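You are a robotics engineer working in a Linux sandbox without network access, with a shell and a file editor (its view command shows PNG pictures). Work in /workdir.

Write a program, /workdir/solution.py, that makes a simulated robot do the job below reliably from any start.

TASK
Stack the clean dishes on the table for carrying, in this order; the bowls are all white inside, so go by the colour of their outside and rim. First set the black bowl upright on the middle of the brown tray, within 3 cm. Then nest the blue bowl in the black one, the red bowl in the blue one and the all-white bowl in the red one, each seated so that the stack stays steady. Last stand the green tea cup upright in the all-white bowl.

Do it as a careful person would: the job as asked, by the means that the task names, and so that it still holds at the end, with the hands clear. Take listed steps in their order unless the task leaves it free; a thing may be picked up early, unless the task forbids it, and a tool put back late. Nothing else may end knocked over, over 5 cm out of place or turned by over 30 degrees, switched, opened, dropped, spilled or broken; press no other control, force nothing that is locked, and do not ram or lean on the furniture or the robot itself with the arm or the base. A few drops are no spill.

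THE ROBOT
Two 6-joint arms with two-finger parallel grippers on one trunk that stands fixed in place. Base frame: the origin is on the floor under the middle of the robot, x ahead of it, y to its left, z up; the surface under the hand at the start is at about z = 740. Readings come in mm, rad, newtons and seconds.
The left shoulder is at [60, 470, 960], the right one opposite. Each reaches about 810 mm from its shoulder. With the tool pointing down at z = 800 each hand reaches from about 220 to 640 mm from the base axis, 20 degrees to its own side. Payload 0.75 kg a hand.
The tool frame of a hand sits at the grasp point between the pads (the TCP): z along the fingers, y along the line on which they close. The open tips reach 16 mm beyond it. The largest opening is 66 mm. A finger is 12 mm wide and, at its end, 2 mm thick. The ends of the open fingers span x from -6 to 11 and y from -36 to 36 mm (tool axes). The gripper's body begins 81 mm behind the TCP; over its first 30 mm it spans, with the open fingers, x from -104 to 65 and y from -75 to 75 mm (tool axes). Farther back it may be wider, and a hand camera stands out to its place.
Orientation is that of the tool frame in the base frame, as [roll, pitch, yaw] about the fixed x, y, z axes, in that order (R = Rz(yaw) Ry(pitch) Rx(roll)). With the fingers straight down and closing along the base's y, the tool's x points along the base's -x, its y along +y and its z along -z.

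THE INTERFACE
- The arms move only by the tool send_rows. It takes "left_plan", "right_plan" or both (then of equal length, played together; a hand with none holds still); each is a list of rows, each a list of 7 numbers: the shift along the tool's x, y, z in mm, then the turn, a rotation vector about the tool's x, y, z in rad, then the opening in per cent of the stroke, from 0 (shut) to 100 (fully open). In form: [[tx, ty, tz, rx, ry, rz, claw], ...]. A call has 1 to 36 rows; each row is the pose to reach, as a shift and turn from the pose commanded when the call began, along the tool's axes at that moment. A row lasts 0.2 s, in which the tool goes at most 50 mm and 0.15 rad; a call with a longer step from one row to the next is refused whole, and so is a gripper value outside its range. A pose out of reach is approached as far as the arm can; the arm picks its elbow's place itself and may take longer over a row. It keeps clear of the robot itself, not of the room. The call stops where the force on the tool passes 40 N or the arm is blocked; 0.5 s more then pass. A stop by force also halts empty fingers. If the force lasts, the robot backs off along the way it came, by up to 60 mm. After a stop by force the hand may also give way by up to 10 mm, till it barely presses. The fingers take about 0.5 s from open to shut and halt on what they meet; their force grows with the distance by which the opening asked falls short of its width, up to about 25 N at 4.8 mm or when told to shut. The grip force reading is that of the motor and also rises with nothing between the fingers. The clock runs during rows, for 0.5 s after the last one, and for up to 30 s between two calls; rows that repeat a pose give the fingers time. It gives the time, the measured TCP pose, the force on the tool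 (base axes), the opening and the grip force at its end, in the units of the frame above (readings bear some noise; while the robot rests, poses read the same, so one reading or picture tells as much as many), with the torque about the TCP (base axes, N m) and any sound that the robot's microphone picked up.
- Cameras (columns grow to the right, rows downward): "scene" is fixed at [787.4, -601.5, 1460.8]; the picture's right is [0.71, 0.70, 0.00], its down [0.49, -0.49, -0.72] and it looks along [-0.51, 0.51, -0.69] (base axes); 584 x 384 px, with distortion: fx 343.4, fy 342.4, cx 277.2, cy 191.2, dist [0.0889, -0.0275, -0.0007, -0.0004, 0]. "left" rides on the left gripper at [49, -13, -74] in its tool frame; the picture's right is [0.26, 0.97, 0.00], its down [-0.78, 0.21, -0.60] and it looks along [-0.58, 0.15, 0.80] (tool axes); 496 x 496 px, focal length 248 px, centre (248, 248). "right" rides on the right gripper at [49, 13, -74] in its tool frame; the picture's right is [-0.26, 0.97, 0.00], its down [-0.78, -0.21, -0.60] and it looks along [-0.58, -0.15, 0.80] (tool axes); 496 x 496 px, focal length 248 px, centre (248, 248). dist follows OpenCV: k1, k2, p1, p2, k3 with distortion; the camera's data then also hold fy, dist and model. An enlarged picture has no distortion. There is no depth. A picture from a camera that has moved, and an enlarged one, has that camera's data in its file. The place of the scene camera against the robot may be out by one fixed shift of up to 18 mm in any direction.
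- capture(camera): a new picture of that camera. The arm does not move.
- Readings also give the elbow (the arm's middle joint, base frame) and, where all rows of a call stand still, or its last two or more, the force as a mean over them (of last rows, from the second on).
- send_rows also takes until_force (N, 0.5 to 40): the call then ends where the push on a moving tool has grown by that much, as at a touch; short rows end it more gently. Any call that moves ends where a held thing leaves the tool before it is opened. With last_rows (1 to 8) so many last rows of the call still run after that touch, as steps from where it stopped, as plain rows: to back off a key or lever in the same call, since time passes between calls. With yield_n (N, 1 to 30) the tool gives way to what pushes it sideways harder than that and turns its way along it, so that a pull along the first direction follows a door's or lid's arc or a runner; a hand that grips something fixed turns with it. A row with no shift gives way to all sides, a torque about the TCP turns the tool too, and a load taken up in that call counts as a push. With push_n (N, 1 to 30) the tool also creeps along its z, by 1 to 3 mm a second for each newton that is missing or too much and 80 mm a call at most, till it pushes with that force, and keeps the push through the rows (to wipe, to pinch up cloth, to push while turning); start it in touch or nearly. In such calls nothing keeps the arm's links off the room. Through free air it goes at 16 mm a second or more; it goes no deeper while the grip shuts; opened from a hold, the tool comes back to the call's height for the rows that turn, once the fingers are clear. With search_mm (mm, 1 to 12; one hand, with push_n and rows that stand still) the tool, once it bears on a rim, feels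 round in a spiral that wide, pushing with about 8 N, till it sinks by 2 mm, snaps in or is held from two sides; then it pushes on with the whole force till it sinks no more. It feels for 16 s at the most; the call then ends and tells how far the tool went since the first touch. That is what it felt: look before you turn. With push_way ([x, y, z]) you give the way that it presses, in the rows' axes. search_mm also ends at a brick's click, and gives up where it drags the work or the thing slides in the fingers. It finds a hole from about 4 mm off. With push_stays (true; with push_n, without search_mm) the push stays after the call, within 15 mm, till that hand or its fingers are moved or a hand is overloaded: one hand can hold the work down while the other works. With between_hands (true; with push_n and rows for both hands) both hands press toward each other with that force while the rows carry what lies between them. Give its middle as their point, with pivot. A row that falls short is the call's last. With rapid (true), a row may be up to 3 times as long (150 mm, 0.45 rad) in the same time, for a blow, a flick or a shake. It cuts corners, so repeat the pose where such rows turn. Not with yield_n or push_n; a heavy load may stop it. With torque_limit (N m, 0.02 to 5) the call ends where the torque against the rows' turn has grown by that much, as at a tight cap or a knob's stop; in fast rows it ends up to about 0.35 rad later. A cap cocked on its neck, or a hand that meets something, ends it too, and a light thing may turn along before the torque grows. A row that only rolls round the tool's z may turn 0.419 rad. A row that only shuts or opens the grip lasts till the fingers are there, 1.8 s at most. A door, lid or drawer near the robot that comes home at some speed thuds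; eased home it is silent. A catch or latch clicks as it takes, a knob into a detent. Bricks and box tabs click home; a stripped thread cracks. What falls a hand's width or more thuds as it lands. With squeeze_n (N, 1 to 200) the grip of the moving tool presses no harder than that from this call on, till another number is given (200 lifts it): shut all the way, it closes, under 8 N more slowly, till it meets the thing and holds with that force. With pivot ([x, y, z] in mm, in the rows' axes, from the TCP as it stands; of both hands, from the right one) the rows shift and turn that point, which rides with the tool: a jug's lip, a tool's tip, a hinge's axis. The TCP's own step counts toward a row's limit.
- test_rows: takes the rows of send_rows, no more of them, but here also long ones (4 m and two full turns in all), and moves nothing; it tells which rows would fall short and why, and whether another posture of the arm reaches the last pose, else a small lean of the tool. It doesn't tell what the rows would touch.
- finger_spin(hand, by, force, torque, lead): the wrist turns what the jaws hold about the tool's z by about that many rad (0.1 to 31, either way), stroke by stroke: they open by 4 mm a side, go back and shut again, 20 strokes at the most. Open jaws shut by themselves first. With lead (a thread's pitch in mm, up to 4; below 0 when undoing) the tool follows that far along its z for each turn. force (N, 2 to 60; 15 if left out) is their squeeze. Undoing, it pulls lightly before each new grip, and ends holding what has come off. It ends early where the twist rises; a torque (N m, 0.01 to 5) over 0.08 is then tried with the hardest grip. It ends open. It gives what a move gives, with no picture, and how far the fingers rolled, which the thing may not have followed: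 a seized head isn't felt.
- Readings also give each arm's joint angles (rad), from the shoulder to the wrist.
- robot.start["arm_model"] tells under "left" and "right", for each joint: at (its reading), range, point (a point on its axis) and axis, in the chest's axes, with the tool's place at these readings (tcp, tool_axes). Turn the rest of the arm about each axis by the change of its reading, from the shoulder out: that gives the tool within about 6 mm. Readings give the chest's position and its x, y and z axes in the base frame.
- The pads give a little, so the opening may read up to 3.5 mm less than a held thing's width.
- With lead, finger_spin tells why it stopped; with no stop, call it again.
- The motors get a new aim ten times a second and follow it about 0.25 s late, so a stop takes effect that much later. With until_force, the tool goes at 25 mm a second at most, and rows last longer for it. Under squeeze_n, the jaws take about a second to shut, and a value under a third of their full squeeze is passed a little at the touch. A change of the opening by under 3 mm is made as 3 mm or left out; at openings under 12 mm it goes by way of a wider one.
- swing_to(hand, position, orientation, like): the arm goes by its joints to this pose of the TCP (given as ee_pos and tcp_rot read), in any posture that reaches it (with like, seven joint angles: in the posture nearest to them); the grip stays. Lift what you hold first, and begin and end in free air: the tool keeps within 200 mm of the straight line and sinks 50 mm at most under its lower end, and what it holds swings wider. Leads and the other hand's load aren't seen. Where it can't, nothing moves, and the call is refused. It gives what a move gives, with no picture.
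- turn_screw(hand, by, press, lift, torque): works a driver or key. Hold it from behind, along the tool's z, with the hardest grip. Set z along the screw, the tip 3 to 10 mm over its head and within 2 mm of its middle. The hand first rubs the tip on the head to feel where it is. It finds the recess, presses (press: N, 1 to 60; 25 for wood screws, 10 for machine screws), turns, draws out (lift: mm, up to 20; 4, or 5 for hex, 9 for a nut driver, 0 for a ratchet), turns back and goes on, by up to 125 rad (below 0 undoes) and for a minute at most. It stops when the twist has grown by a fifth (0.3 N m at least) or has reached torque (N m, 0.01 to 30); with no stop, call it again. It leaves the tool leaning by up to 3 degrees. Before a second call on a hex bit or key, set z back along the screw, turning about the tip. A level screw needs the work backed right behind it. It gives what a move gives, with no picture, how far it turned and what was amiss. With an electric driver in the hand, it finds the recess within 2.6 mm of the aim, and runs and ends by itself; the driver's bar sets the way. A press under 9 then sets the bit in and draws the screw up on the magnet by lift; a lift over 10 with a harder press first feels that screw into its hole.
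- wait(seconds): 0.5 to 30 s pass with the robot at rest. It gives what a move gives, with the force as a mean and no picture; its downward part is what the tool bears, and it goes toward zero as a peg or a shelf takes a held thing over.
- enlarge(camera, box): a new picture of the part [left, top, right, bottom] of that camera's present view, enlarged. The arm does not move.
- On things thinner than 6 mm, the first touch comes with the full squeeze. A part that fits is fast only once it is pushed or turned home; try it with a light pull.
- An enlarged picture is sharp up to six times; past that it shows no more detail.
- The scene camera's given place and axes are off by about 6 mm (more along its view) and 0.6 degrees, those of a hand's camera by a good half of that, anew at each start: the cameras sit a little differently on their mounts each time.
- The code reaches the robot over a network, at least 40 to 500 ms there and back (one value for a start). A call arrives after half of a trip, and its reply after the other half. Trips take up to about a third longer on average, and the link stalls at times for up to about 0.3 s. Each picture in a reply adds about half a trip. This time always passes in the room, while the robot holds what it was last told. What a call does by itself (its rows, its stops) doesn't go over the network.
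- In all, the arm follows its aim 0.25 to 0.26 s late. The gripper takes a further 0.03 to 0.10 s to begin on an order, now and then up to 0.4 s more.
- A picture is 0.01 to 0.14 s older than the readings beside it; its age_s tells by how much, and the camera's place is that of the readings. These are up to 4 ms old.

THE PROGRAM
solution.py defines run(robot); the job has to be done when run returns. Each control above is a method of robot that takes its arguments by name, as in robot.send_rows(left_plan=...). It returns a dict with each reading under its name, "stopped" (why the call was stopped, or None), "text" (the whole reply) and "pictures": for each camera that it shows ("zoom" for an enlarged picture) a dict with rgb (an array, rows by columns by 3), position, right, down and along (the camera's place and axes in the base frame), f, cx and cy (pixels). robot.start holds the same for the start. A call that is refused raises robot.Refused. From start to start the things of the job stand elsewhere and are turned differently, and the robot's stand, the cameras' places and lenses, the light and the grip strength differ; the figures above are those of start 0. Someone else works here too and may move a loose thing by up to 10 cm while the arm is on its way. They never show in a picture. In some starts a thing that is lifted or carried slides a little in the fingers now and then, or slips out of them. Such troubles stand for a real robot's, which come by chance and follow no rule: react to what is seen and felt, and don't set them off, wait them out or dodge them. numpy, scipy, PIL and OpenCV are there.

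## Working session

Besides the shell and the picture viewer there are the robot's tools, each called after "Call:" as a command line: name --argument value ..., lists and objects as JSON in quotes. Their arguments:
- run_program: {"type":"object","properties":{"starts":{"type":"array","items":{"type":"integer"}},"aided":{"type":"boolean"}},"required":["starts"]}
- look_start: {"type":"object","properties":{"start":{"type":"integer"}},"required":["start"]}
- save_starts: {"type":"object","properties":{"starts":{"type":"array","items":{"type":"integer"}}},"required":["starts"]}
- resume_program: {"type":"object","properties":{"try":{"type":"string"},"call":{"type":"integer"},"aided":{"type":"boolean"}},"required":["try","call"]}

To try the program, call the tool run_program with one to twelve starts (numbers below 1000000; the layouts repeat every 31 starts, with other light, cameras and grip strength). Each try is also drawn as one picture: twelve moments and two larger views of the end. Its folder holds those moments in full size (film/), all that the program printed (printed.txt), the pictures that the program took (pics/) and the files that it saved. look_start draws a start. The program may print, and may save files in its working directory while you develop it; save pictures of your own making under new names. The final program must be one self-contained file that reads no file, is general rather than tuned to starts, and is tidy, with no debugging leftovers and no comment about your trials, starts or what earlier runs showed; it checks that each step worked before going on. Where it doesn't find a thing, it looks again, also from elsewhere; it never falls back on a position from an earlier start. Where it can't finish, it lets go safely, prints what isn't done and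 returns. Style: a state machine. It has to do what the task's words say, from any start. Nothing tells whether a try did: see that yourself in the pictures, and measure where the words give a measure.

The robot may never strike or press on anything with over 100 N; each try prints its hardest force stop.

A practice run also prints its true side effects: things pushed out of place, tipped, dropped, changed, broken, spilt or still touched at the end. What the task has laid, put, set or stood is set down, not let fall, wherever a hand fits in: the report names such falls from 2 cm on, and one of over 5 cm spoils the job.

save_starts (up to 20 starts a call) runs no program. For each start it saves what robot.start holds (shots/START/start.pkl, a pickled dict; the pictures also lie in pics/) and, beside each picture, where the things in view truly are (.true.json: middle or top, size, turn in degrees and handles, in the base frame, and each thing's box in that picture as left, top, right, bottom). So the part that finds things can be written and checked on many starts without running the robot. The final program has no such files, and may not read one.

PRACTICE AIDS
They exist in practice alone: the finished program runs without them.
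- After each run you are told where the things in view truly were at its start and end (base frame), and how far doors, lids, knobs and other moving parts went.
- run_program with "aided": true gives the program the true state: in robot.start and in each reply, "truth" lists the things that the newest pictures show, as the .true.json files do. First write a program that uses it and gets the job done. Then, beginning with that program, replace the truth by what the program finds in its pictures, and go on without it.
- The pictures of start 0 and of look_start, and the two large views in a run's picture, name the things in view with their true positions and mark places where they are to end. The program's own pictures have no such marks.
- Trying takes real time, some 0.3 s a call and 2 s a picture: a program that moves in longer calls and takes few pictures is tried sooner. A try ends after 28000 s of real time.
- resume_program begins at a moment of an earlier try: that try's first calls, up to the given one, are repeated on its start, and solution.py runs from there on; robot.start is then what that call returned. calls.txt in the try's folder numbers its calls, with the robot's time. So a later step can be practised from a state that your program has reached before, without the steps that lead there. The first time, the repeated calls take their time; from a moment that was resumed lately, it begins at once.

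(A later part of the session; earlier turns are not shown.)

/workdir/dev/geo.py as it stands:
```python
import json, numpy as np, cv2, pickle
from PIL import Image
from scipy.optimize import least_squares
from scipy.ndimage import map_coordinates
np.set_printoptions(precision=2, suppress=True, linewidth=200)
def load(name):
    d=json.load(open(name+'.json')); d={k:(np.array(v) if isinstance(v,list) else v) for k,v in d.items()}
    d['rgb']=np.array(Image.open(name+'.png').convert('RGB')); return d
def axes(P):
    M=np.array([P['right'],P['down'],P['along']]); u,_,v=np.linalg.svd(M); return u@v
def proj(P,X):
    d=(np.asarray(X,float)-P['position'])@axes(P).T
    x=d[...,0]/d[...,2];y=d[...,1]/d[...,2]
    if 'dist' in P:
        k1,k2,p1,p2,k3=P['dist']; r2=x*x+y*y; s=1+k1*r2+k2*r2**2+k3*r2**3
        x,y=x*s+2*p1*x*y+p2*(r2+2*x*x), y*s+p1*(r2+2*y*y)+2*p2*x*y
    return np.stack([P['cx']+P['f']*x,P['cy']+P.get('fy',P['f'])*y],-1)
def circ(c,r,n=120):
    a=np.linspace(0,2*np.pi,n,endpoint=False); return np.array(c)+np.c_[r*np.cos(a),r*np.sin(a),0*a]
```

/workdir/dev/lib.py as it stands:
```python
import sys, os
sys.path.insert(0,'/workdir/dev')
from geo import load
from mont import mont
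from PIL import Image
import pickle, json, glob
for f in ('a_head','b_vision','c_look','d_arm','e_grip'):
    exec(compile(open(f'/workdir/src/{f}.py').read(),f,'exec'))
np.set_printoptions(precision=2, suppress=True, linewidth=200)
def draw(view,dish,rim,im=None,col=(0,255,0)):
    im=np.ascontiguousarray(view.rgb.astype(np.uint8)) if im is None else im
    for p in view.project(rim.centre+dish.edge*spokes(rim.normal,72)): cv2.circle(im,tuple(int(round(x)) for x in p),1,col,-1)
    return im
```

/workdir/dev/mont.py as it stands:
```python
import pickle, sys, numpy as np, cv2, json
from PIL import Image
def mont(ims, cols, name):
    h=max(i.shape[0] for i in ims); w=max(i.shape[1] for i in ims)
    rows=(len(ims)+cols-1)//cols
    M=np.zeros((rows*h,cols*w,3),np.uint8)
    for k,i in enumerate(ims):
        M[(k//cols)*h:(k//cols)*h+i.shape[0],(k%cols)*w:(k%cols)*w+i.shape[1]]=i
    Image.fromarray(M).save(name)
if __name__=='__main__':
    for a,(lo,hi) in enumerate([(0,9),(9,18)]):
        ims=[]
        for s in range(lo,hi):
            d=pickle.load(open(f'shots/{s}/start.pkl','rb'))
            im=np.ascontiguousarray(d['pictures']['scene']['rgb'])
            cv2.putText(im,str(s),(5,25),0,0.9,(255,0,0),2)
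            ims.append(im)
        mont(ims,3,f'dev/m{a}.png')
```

```bash
cd /workdir && cut -c1-190 runs/011_start0/trace.txt | sed -n 1,150p
```

```text
offsets [array([ 1.3,  1.1, -2.5]), array([ 1.2,  0.1, -0.8])]
BEGIN #0 t0
SURVEY #2 t10
   #4 find_dishes blue [ 319. -338.  809.] d[-4.  3. -6.] n0.3 s0.94  TRUE [ 310 -345  771]t0y21
   #5 find_dishes white [ 562. -341.  808.] d[-2.  3. -7.] n0.2 s0.77  TRUE [ 555 -348  771]t0y-180
   #6 find_dishes black [268. 189. 809.] d[-5.  7. -7.] n0.2 s0.84  TRUE [258 183 771]t0y-6
   #7 find_dishes red [452. 200. 809.] d[-3.  5. -7.] n0.4 s0.85  TRUE [443 195 771]t0y141
   #8 find_dishes green [ 602. -152.  823.] d[-3.  7. -7.] n0.6 s0.92  TRUE [ 595 -159  778]t0y-111
CHOOSE #9 t10
    black left az 36/118 f-1 p0.00 c0.2 tray [345.8 -74.1 760. ] cans [array([680., 152., 862.])] shift [ 0.   0.  -8.2]
WATCH #9 t10
REACH #9 t10
   #11 reach black [257. 187. 798.] d[-12.  -2.  -2.] n2.5 s0.96  TRUE [258 183 771]t0y-6
STRADDLE #11 t21
   #13 straddle black [258. 184. 799.] d[ 1. -3.  0.] n2.1 s0.80 togo [-5.3  1.3 29.8] TRUE [258 183 771]t0y-6
   #15 straddle black [258. 183. 799.] d[ 0. -1.  0.] n1.8 s0.44 togo [-1.2 -1.4  0.1] TRUE [258 183 771]t0y-6
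PINCH #15 t27
   F [ 3.6 -2.2  7.2] gap 4.9 z 801.6
LIFT #16 t30
   #18 feel_dish black [252. 191. 816.] d[-2.  5.  0.] n1.3 s0.33 gap 4.9 bite 11.8 [  8.5 -52.5  18.6] [  1.8 -15.5 -55.1] TRUE [252 190 788]t1y-11
CARRY #18 t32
   #20 feel_dish black [328. -81. 842.] d[ 0. -0. -0.] n2.9 s0.32 gap 4.9 bite 11.8 [  8.5 -52.5  18.9] [  1.9 -15.8 -55.1] TRUE [324 -81 815]t2y69
AIM #20 t41
   #23 sight black [333. -75. 844.] d[-5. -1.  2.] n2.5 s0.84 above 38.5 aside [-13.   -1.3] tilt 2.5 F [-1.7  6.5  1.6] TRUE [324 -82 815]t2y69
LOWER #23 t41
   #25 sight black [345. -73. 831.] d[0. 1. 0.] n0.3 s0.81 above 26.1 aside [-1.2  1.5] tilt 0.3 F [ 0.2 -1.2  4.2] TRUE [336 -80 802]t0y69
   #27 sight black [348. -73. 816.] d[-0.  0. -1.] n0.3 s0.83 above 10.9 aside [2. 1.] tilt 0.3 F [ 2.  -2.8  4. ] TRUE [340 -81 787]t0y69
SET_DOWN #27 t49
   F [-4.8  8.4 -1.4] gap 4.9 z 804.6
RELEASE #33 t58
SURVEY #37 t72
   #39 find_dishes white [ 562. -341.  800.] d[ -5.   6. -15.] n0.2 s0.78  TRUE [ 555 -348  771]t0y-180
   #40 find_dishes blue [ 319. -338.  801.] d[-10.   6. -14.] n0.3 s0.92  TRUE [ 310 -345  771]t0y21
   #41 find_dishes red [452. 201. 801.] d[ -8.  16. -15.] n0.4 s0.82  TRUE [443 195 771]t0y141
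   #42 find_dishes black [351. -77. 804.] d[ -7.  11. -11.] n0.3 s0.90  TRUE [342 -83 775]t0y69
   #43 find_dishes green [ 602. -152.  815.] d[ -6.  13. -15.] n0.7 s0.94  TRUE [ 595 -159  778]t0y-111
CHOOSE #44 t72
    blue left az 36/118 f-1 p0.00 c0.2 tray [345.8 -74.1 760. ] cans [array([680., 152., 862.])] shift [ 0.   0.  -8.2]
SURVEY #44 t72
   #46 find_dishes white [ 562. -341.  800.] d[ -5.   6. -15.] n0.2 s0.77  TRUE [ 555 -348  771]t0y-180
   #47 find_dishes blue [ 319. -338.  801.] d[-10.   6. -14.] n0.3 s0.92  TRUE [ 310 -345  771]t0y21
   #48 find_dishes red [452. 200. 801.] d[ -8.  16. -15.] n0.5 s0.83  TRUE [443 195 771]t0y141
   #49 find_dishes green [ 602. -152.  815.] d[ -5.  13. -15.] n0.7 s0.94  TRUE [ 595 -159  778]t0y-111
CHOOSE #49 t72
    blue right az -243/-126 f-1 p0.00 c0.7 tray [345.8 -74.1 760. ] cans [array([680., 152., 862.])] shift [ 0.   0.  -8.4]
WATCH #49 t72
   #51 watch black [339. -74. 798.] d[-12.   2.  -7.] n1.6 s0.88  TRUE [342 -83 775]t0y69
   #52 watch black [340. -76. 795.] d[ 1. -2. -3.] n1.5 s0.92  TRUE [342 -83 775]t0y69
REACH #52 t87
   #54 reach blue [ 292. -345.  793.] d[-26.  -6.  -8.] n1.6 s0.90  TRUE [ 310 -345  771]t0y21
STRADDLE #54 t93
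   #56 straddle blue [ 297. -353.  796.] d[ 5. -9.  3.] n1.2 s0.74 togo [-3.9 -9.4 30. ] TRUE [ 310 -345  771]t0y21
   #58 straddle blue [ 298. -352.  795.] d[ 1.  1. -0.] n1.3 s0.77 togo [ 0.1  0.7 30.8] TRUE [ 310 -345  771]t0y21
   #60 straddle blue [ 299. -353.  797.] d[ 1. -1.  1.] n1.4 s0.71 togo [-1.1 -2.7 -1.7] TRUE [ 310 -345  771]t0y21
PINCH #60 t102
   F [-1.3  0.8  9.4] gap 5.2 z 798.9
LIFT #61 t105
   #63 feel_dish blue [ 300. -349.  816.] d[ 3.  6. -2.] n2.2 s0.60 gap 4.9 bite 12.3 [ -1.5 -51.1  18.3] [ -1.6 -16.  -55. ] TRUE [ 309 -341  790]t2y26
CARRY #63 t107
   #65 feel_dish blue [331. -75. 888.] d[-3.  1. -0.] n1.2 s0.64 gap 3.8 bite 12.9 [ -4.1 -50.1  18.3] [ -3.5 -16.6 -54.7] TRUE [326 -68 859]t5y147 [342 -83 775]t0y69
AIM #65 t116
   #67 sight blue [324. -61. 882.] d[-8. 13.  4.] n3.7 s0.86 above 69.4 aside [-18.1  16.2] tilt 5.2 F [ -7.7 -10.2  -2.1] TRUE [326 -68 859]t5y147 [342 -83 775]t0y69
LOWER #67 t116
   #69 sight blue [337. -76. 838.] d[-4.  1. -3.] n2.0 s0.84 above 26.1 aside [-4.2  0.4] tilt 0.9 F [0.1 1.8 4.9] TRUE [338 -82 816]t1y147 [342 -83 775]t0y69
   #71 sight blue [339. -75. 823.] d[-1.  2. -0.] n1.6 s0.81 above 10.8 aside [-1.5  1. ] tilt 0.1 F [0.8 2.8 4.6] TRUE [341 -82 801]t0y147 [342 -83 775]t0y69
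SET_DOWN #71 t123
   #76 sight blue [339. -76. 813.] d[-1.  1.  0.] n1.5 s0.83 above 1.2 aside [-0.7  0.4] tilt 0.1 F [-5.4 -5.4 -2.2] TRUE [341 -82 791]t0y147 [342 -82 775]t1y72
   F [-5.4 -5.4 -2.2] gap 3.8 z 823.5
RELEASE #76 t130
CHECK #80 t142
   #82 check blue [340. -76. 811.] d[-1.  1. -1.] n1.6 s0.85 above -1.2 aside [-0.6  0.5] tilt 0.2 F [ 3.1 11.7  1.9] TRUE [342 -83 788]t0y143 [342 -83 775]t0y71
SURVEY #82 t142
   #84 find_dishes white [ 562. -341.  800.] d[ -5.   6. -16.] n0.2 s0.76  TRUE [ 555 -348  771]t0y-180
   #85 find_dishes red [452. 200. 800.] d[ -8.  16. -15.] n0.4 s0.83  TRUE [443 195 771]t0y141
   #86 find_dishes green [ 602. -151.  813.] d[ -5.  14. -16.] n0.4 s0.94  TRUE [ 595 -159  778]t0y-111
CHOOSE #86 t142
    red left az 206/118 f1 p0.00 c0.2 tray [345.8 -74.1 760. ] cans [array([680., 152., 862.])] shift [ 0.   0.  -7.8]
WATCH #86 t142
   #88 watch blue [336. -79. 819.] d[-15.  -2.  -2.] n6.0 s0.80  TRUE [342 -83 788]t0y143 [342 -83 775]t0y71
   #89 watch blue [335. -79. 819.] d[-0. -0.  1.] n5.4 s0.97  TRUE [342 -83 788]t0y143 [342 -83 775]t0y71
REACH #89 t152
   #91 reach red [444. 201. 801.] d[-8.  1.  0.] n1.2 s0.88  TRUE [443 195 771]t0y141
STRADDLE #91 t157
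   #93 straddle red [444. 198. 801.] d[-0. -3. -0.] n1.0 s0.74 togo [-3.   1.3 28.5] TRUE [443 195 771]t0y141
   #95 straddle red [444. 197. 800.] d[-0. -1. -0.] n1.0 s0.74 togo [-2.1  0.3 -0.4] TRUE [443 195 771]t0y141
PINCH #95 t164
   F [-7.2  7.   5.9] gap 3.5 z 803.4
LIFT #96 t166
   #98 feel_dish red [439. 204. 813.] d[-5.  5. -1.] n1.3 s0.61 gap 3.1 bite 12.1 [ 9.1 49.8 18.8] [  2.7  16.8 -54.7] TRUE [438 200 783]t2y148
CARRY #98 t168
   #100 feel_dish red [336. -73. 901.] d[ 0. -0. -0.] n1.9 s0.58 gap 3.1 bite 12.3 [ 9.2 50.1 19.2] [  2.8  17.3 -54.6] TRUE [333 -76 874]t1y61 [342 -83 788]t0y143
AIM #100 t176
   #102 sight red [333. -78. 905.] d[-9. -0.  5.] n5.5 s0.72 above 68.4 aside [-7.8  6.8] tilt 0.9 F [-5.8 13.7 -0.3] TRUE [333 -77 874]t1y61 [342 -83 788]t0y143
LOWER #102 t176
   #104 sight red [339. -79. 862.] d[0. 1. 0.] n5.5 s0.75 above 25.3 aside [0.2 2.8] tilt 0.3 F [ 0.2 -1.4  3.8] TRUE [341 -80 831]t0y61 [342 -83 788]t0y143
   #106 sight red [339. -80. 849.] d[-0.  1. -0.] n5.2 s0.74 above 12.5 aside [1.5 0.9] tilt 0.4 F [ 0.5 -2.4  4.1] TRUE [342 -82 819]t0y61 [342 -83 788]t0y143
SET_DOWN #106 t183
   #112 sight red [338. -81. 838.] d[-0. -0.  0.] n5.0 s0.78 above 2.1 aside [ 1.4 -0.2] tilt 0.6 F [-4.7  7.5 -4.3] TRUE [342 -83 808]t1y61 [342 -83 788]t0y143
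   F [-4.7  7.5 -4.3] gap 3.1 z 838.5
RELEASE #112 t191
CHECK #116 t204
   #118 check red [337. -81. 839.] d[ 1. -1.  2.] n4.8 s0.93 above 2.3 aside [ 0.5 -0.5] tilt 0.8 F [  3.  -10.6   1.7] TRUE [342 -83 808]t1y62 [342 -83 788]t0y143
SURVEY #118 t204
   #120 find_dishes white [ 562. -341.  800.] d[ -5.   6. -15.] n0.2 s0.77  TRUE [ 555 -348  771]t0y-180
   #121 find_dishes green [ 602. -152.  815.] d[ -5.  12. -15.] n0.6 s0.93  TRUE [ 595 -159  778]t0y-111
CHOOSE #121 t204
    white right az -196/-126 f-1 p0.00 c0.3 tray [345.8 -74.1 760. ] cans [array([680., 152., 862.])] shift [ 0.   0.  -7.8]
WATCH #121 t204
   #123 watch red [341. -75. 830.] d[-10.   2. -10.] n2.0 s0.85  TRUE [342 -83 808]t1y62 [342 -83 788]t0y143
   #124 watch red [341. -75. 828.] d[ 0. -1. -2.] n1.3 s0.90  TRUE [342 -83 808]t1y62 [342 -83 788]t0y143
REACH #124 t212
   #126 reach white [ 546. -350.  794.] d[-16.  -9.  -7.] n3.9 s1.00  TRUE [ 555 -348  771]t0y-180
STRADDLE #126 t218
   #128 straddle white [ 550. -360.  796.] d[  5. -10.   3.] n3.8 s0.69 togo [  7.8 -11.2  27. ] TRUE [ 555 -348  771]t0y-180
   #130 straddle white [ 551. -359.  796.] d[1. 1. 0.] n3.7 s0.68 togo [-2.3 -2.  28.6] TRUE [ 555 -348  771]t0y-180
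   #132 straddle white NONE  TRUE [ 555 -348  771]t0y-180
   SETBACK the fingers don't get round the all-white bowl's rim
SURVEY #135 t238
   #137 find_dishes white [ 562. -341.  800.] d[ -5.   6. -15.] n0.2 s0.77  TRUE [ 555 -348  771]t0y-180
   #138 find_dishes green [ 602. -152.  815.] d[ -5.  13. -14.] n0.6 s0.92  TRUE [ 595 -159  778]t0y-111
CHOOSE #138 t238
    white right az -196/-126 f-1 p0.00 c0.3 tray [345.8 -74.1 760. ] cans [array([680., 152., 862.])] shift [ 0.   0.  -7.8]
WATCH #138 t238
   #139 watch red [340. -75. 831.] d[-10.   2.  -9.] n1.9 s0.86  TRUE [342 -83 808]t1y62 [342 -83 788]t0y143
   #140 watch red [341. -76. 829.] d[ 1. -1. -2.] n1.1 s0.93  TRUE [342 -83 808]t1y62 [342 -83 788]t0y143
REACH #140 t238
   #142 reach white [ 546. -351.  794.] d[-16.  -9.  -7.] n3.8 s1.00  TRUE [ 555 -348  771]t0y-180
STRADDLE #142 t247
   #144 straddle white [ 550. -359.  796.] d[ 4. -9.  3.] n3.8 s0.69 togo [ 8.4 -9.4 28.8] TRUE [ 555 -348  771]t0y-180
   #146 straddle white [ 551. -359.  796.] d[1. 0. 0.] n3.8 s0.69 togo [-2.2 -3.8 27.8] TRUE [ 555 -348  771]t0y-180
   #148 straddle white NONE  TRUE [ 555 -348  771]t0y-180
   SETBACK the fingers don't get round the all-white bowl's rim
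SURVEY #151 t267
   #153 find_dishes white [ 562. -341.  800.] d[ -5.   6. -15.] n0.1 s0.77  TRUE [ 555 -348  771]t0y-180
   #154 find_dishes green [ 602. -152.  814.] d[ -5.  14. -15.] n0.4 s0.93  TRUE [ 595 -159  778]t0y-111
CHOOSE #154 t267
    white right az -196/-126 f-1 p0.00 c0.3 tray [345.8 -74.1 760. ] cans [array([680., 152., 862.])] shift [ 0.   0.  -7.8]
WATCH #154 t267
   #155 watch red [340. -75. 830.] d[-11.   1. -10.] n1.7 s0.87  TRUE [342 -83 808]t1y62 [342 -83 788]t0y143
   #156 watch red [341. -76. 829.] d[ 1. -1. -1.] n1.2 s0.91  TRUE [342 -83 808]t1y62 [342 -83 788]t0y143
REACH #156 t267
   #158 reach white [ 546. -350.  794.] d[-16.  -9.  -7.] n3.9 s1.00  TRUE [ 555 -348  771]t0y-180
STRADDLE #158 t277
   #160 straddle white [ 550. -359.  796.] d[  4. -10.   2.] n3.8 s0.70 togo [ 7.5 -9.3 29.8] TRUE [ 555 -348  771]t0y-180
   #162 straddle white [ 551. -359.  797.] d[1. 0. 1.] n3.7 s0.67 togo [-2.1 -3.1 28.7] TRUE [ 555 -348  771]t0y-180
   #164 straddle white NONE  TRUE [ 555 -348  771]t0y-180
   SETBACK the fingers don't get round the all-white bowl's rim
SURVEY #167 t296
   #169 find_dishes white [ 562. -341.  800.] d[ -5.   6. -15.] n0.2 s0.77  TRUE [ 555 -348  771]t0y-180
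   #170 find_dishes green [ 602. -152.  814.] d[ -5.  14. -15.] n0.5 s0.95  TRUE [ 595 -159  778]t0y-111
```

View /workdir/runs/011_start8/film.png

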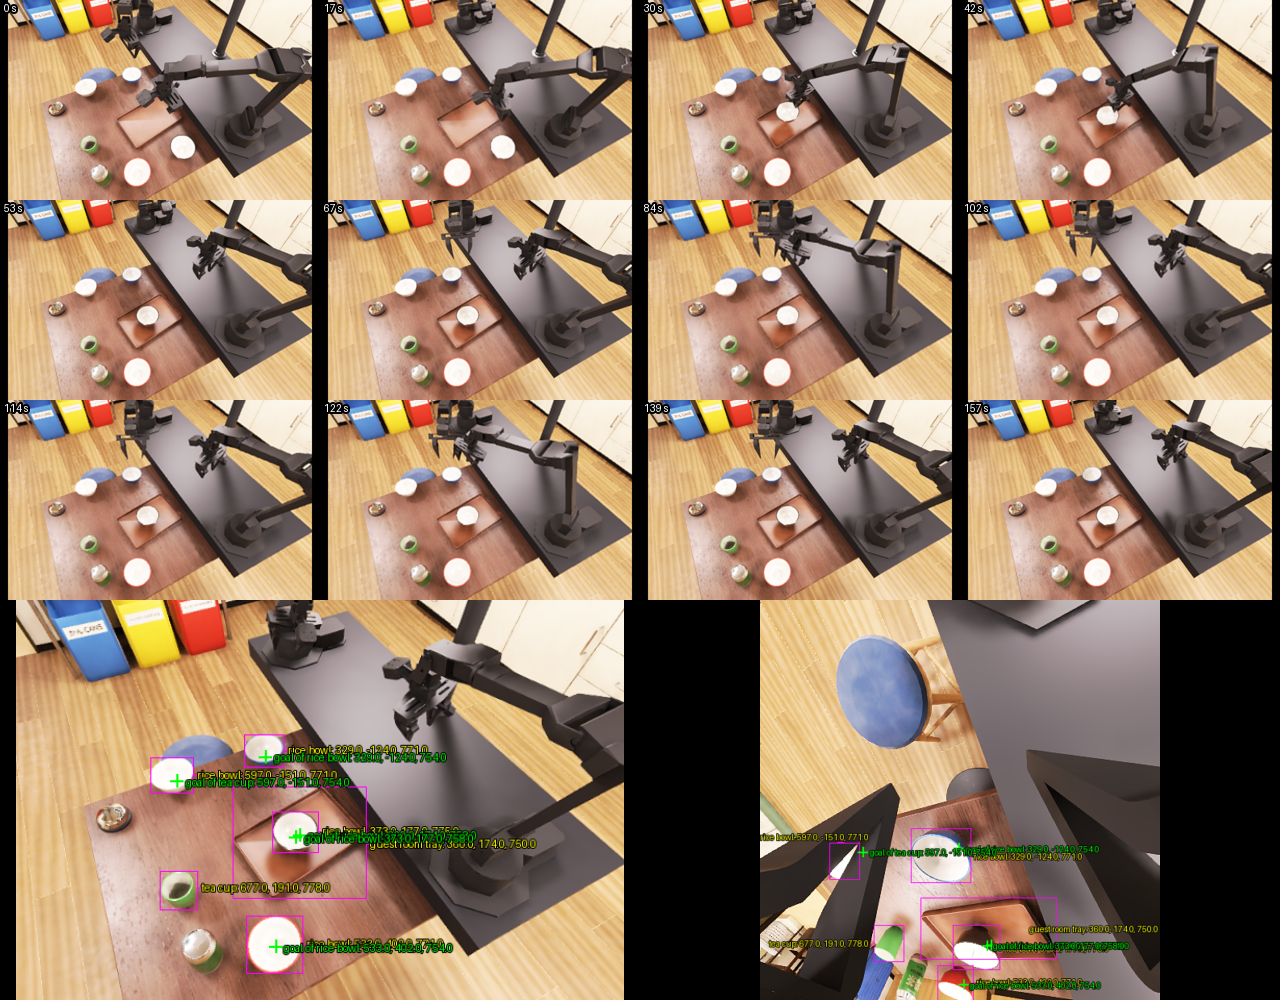

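```bash
cd /workdir && cat >> dev/lib.py <<'E'
def picture(run,call):
    """the picture taken by that call number"""
    d=glob.glob(f'/workdir/runs/{run}')[0]
    calls=[int(l.split()[0]) for l in open(d+'/calls.txt') if l.split()[-1] in('capture','enlarge')]
    names=sorted(n[:-4] for n in glob.glob(d+'/pics/*.png') if not os.path.basename(n).startswith('000_'))
    names.sort(key=lambda n:int(os.path.basename(n).split('_')[0]))
    return load(names[calls.index(call)])
def show(run,calls,cols=4,size=400):
    ims=[]
    for c in calls:
        im=picture(run,c)['rgb']; im=np.ascontiguousarray(cv2.resize(im,(size,size*im.shape[0]//im.shape[1]),interpolation=cv2.INTER_AREA)); cv2.putText(im,str(c),(4,18),0,.6,(0,255,0),2); ims.append(im)
    mont(ims,cols,'/workdir/dev/m.png')
E
cd dev; python -c "
from lib import *
show('011_start0',[126,130,132],3,496)"; cd ..; grep -v find_dishes runs/011_start3/trace.txt | cut -c1-330 | sed -n 8,26p;  grep -v find_dishes runs/011_start14/trace.txt | cut -c1-330 | grep -B12 -A16 '!!'
```

```text
   #11 reach black [380. 287. 800.] d[ 5. 15. -3.] n1.0 s0.87  TRUE [383 276 771]t0y-100
STRADDLE #11 t17
   #13 straddle black [382. 286. 799.] d[ 2. -2. -1.] n1.2 s0.70 togo [-7.5  2.9 30.6] TRUE [383 276 771]t0y-100
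   #15 straddle black [382. 285. 799.] d[-0. -1. -0.] n1.1 s0.74 togo [-2.6  1.5 -2.3] TRUE [383 276 771]t0y-100
   #17 straddle black [382. 284. 799.] d[-0. -0. -0.] n1.1 s0.72 togo [ 1.2 -1.  -0.3] TRUE [383 276 771]t0y-100
PINCH #17 t24
   F [-0.3 -0.8 -0.5] gap 3.2 z 802.3
LIFT #18 t26
   #20 feel_dish black [380. 283. 815.] d[ 1. -3. -3.] n0.9 s0.62 gap 3.2 bite 8.6 [ 3.2 50.1 22. ] [ -1.4  16.3 -54.9] TRUE [380 276 787]t2y-103
CARRY #20 t28
   !! stopped 21 stopped in row 5 (left hand): the held thing left the tool; the commanded pose is now the measured one | t: 29.9 / left_ee_pos: [332.7, 251.4, 853.4] / left_tcp_rot: [2.843, 0.045, 2.035] / left_force: [0.5, -2.9, 1.8] / left_moment: [0.44, 0.12, 0.09] / left_finger_gap: 0.0 / left_grip_force: 25.5 / left_joint 
   SETBACK a move was stopped (stopped in row 5 (left hand): the held thing left the tool; the commanded pose is now the measured one)
RECOVER #21 t30
SURVEY #24 t38
CHOOSE #31 t38
    black left az 203/116 f1 p0.00 c0.2 tray [318.7 -61.4 760. ] cans [] shift [  0.    0.  -11.9]
WATCH #31 t38
REACH #31 t38
   #33 reach black [349. 273. 800.] d[ 6. 15. -4.] n1.2 s0.91  TRUE [351 262 771]t0y-104
   #89 watch blue NONE  TRUE [324 101 796]t1y-39 [324 101 775]t0y-59
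   #90 watch blue [326.  93. 817.] d[ -5.  -9. -10.] n2.8 s0.89  TRUE [324 101 796]t1y-39 [324 101 775]t0y-59
REACH #90 t136
   #92 reach red [551. 327. 806.] d[-1.  3.  7.] n3.7 s0.93  TRUE [543 323 771]t0y29
STRADDLE #92 t141
   #94 straddle red [549. 320. 804.] d[-2. -6. -3.] n3.8 s0.76 togo [-6.7 -2.4 25.9] TRUE [543 323 771]t0y29
   #96 straddle red [549. 319. 804.] d[ 0. -1. -0.] n3.7 s0.74 togo [-0.4 -0.7 -0.1] TRUE [543 323 771]t0y29
PINCH #96 t147
   F [-8.9  2.2  6.5] gap 3.4 z 804.6
LIFT #97 t149
   #99 feel_dish red [543. 320. 806.] d[-1.  0. -1.] n4.0 s0.64 gap 3.4 bite 11.0 [ 5.5 50.5 19.4] [  0.2  16.3 -54.9] TRUE [535 323 773]t2y30
CARRY #99 t151
   !! stopped 100 stopped in row 5 (left hand): the held thing left the tool; the commanded pose is now the measured one | t: 154.0 / left_ee_pos: [508.4, 278.4, 865.0] / left_tcp_rot: [2.807, -0.04, 2.325] / left_force: [-6.0, 2.7, -2.1] / left_moment: [-0.17, -0.35, -0.13] / left_finger_gap: 0.0 / left_grip_force: 19.0 / left_
   SETBACK a move was stopped (stopped in row 5 (left hand): the held thing left the tool; the commanded pose is now the measured one)
RECOVER #100 t154
CHECK #103 t164
   #105 check red NONE  TRUE [324 101 796]t1y-39 [324 101 775]t0y-59
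   #108 check red NONE  TRUE [324 101 796]t1y-39 [324 101 775]t0y-59
   SETBACK the red bowl isn't seated
SURVEY #108 t167
CHOOSE #112 t167
    red left az 222/126 f1 p0.00 c0.6 tray [330.5 100.5 760. ] cans [array([736., 312., 862.])] shift [ 0.   0.  -6.6]
WATCH #112 t167
   #113 watch blue NONE  TRUE [324 101 796]t1y-39 [324 101 775]t0y-59
   #114 watch blue [333.  89. 818.] d[  2. -12.  -9.] n2.9 s0.93  TRUE [324 101 796]t1y-39 [324 101 775]t0y-59
REACH #114 t167
   #116 reach red [531. 314. 806.] d[-1.  2.  6.] n4.0 s0.92  TRUE [523 311 771]t0y31
STRADDLE #116 t177
   #118 straddle red [529. 308. 803.] d[-2. -7. -2.] n3.8 s0.76 togo [-9.9 -2.1 26.3] TRUE [523 311 771]t0y31
```

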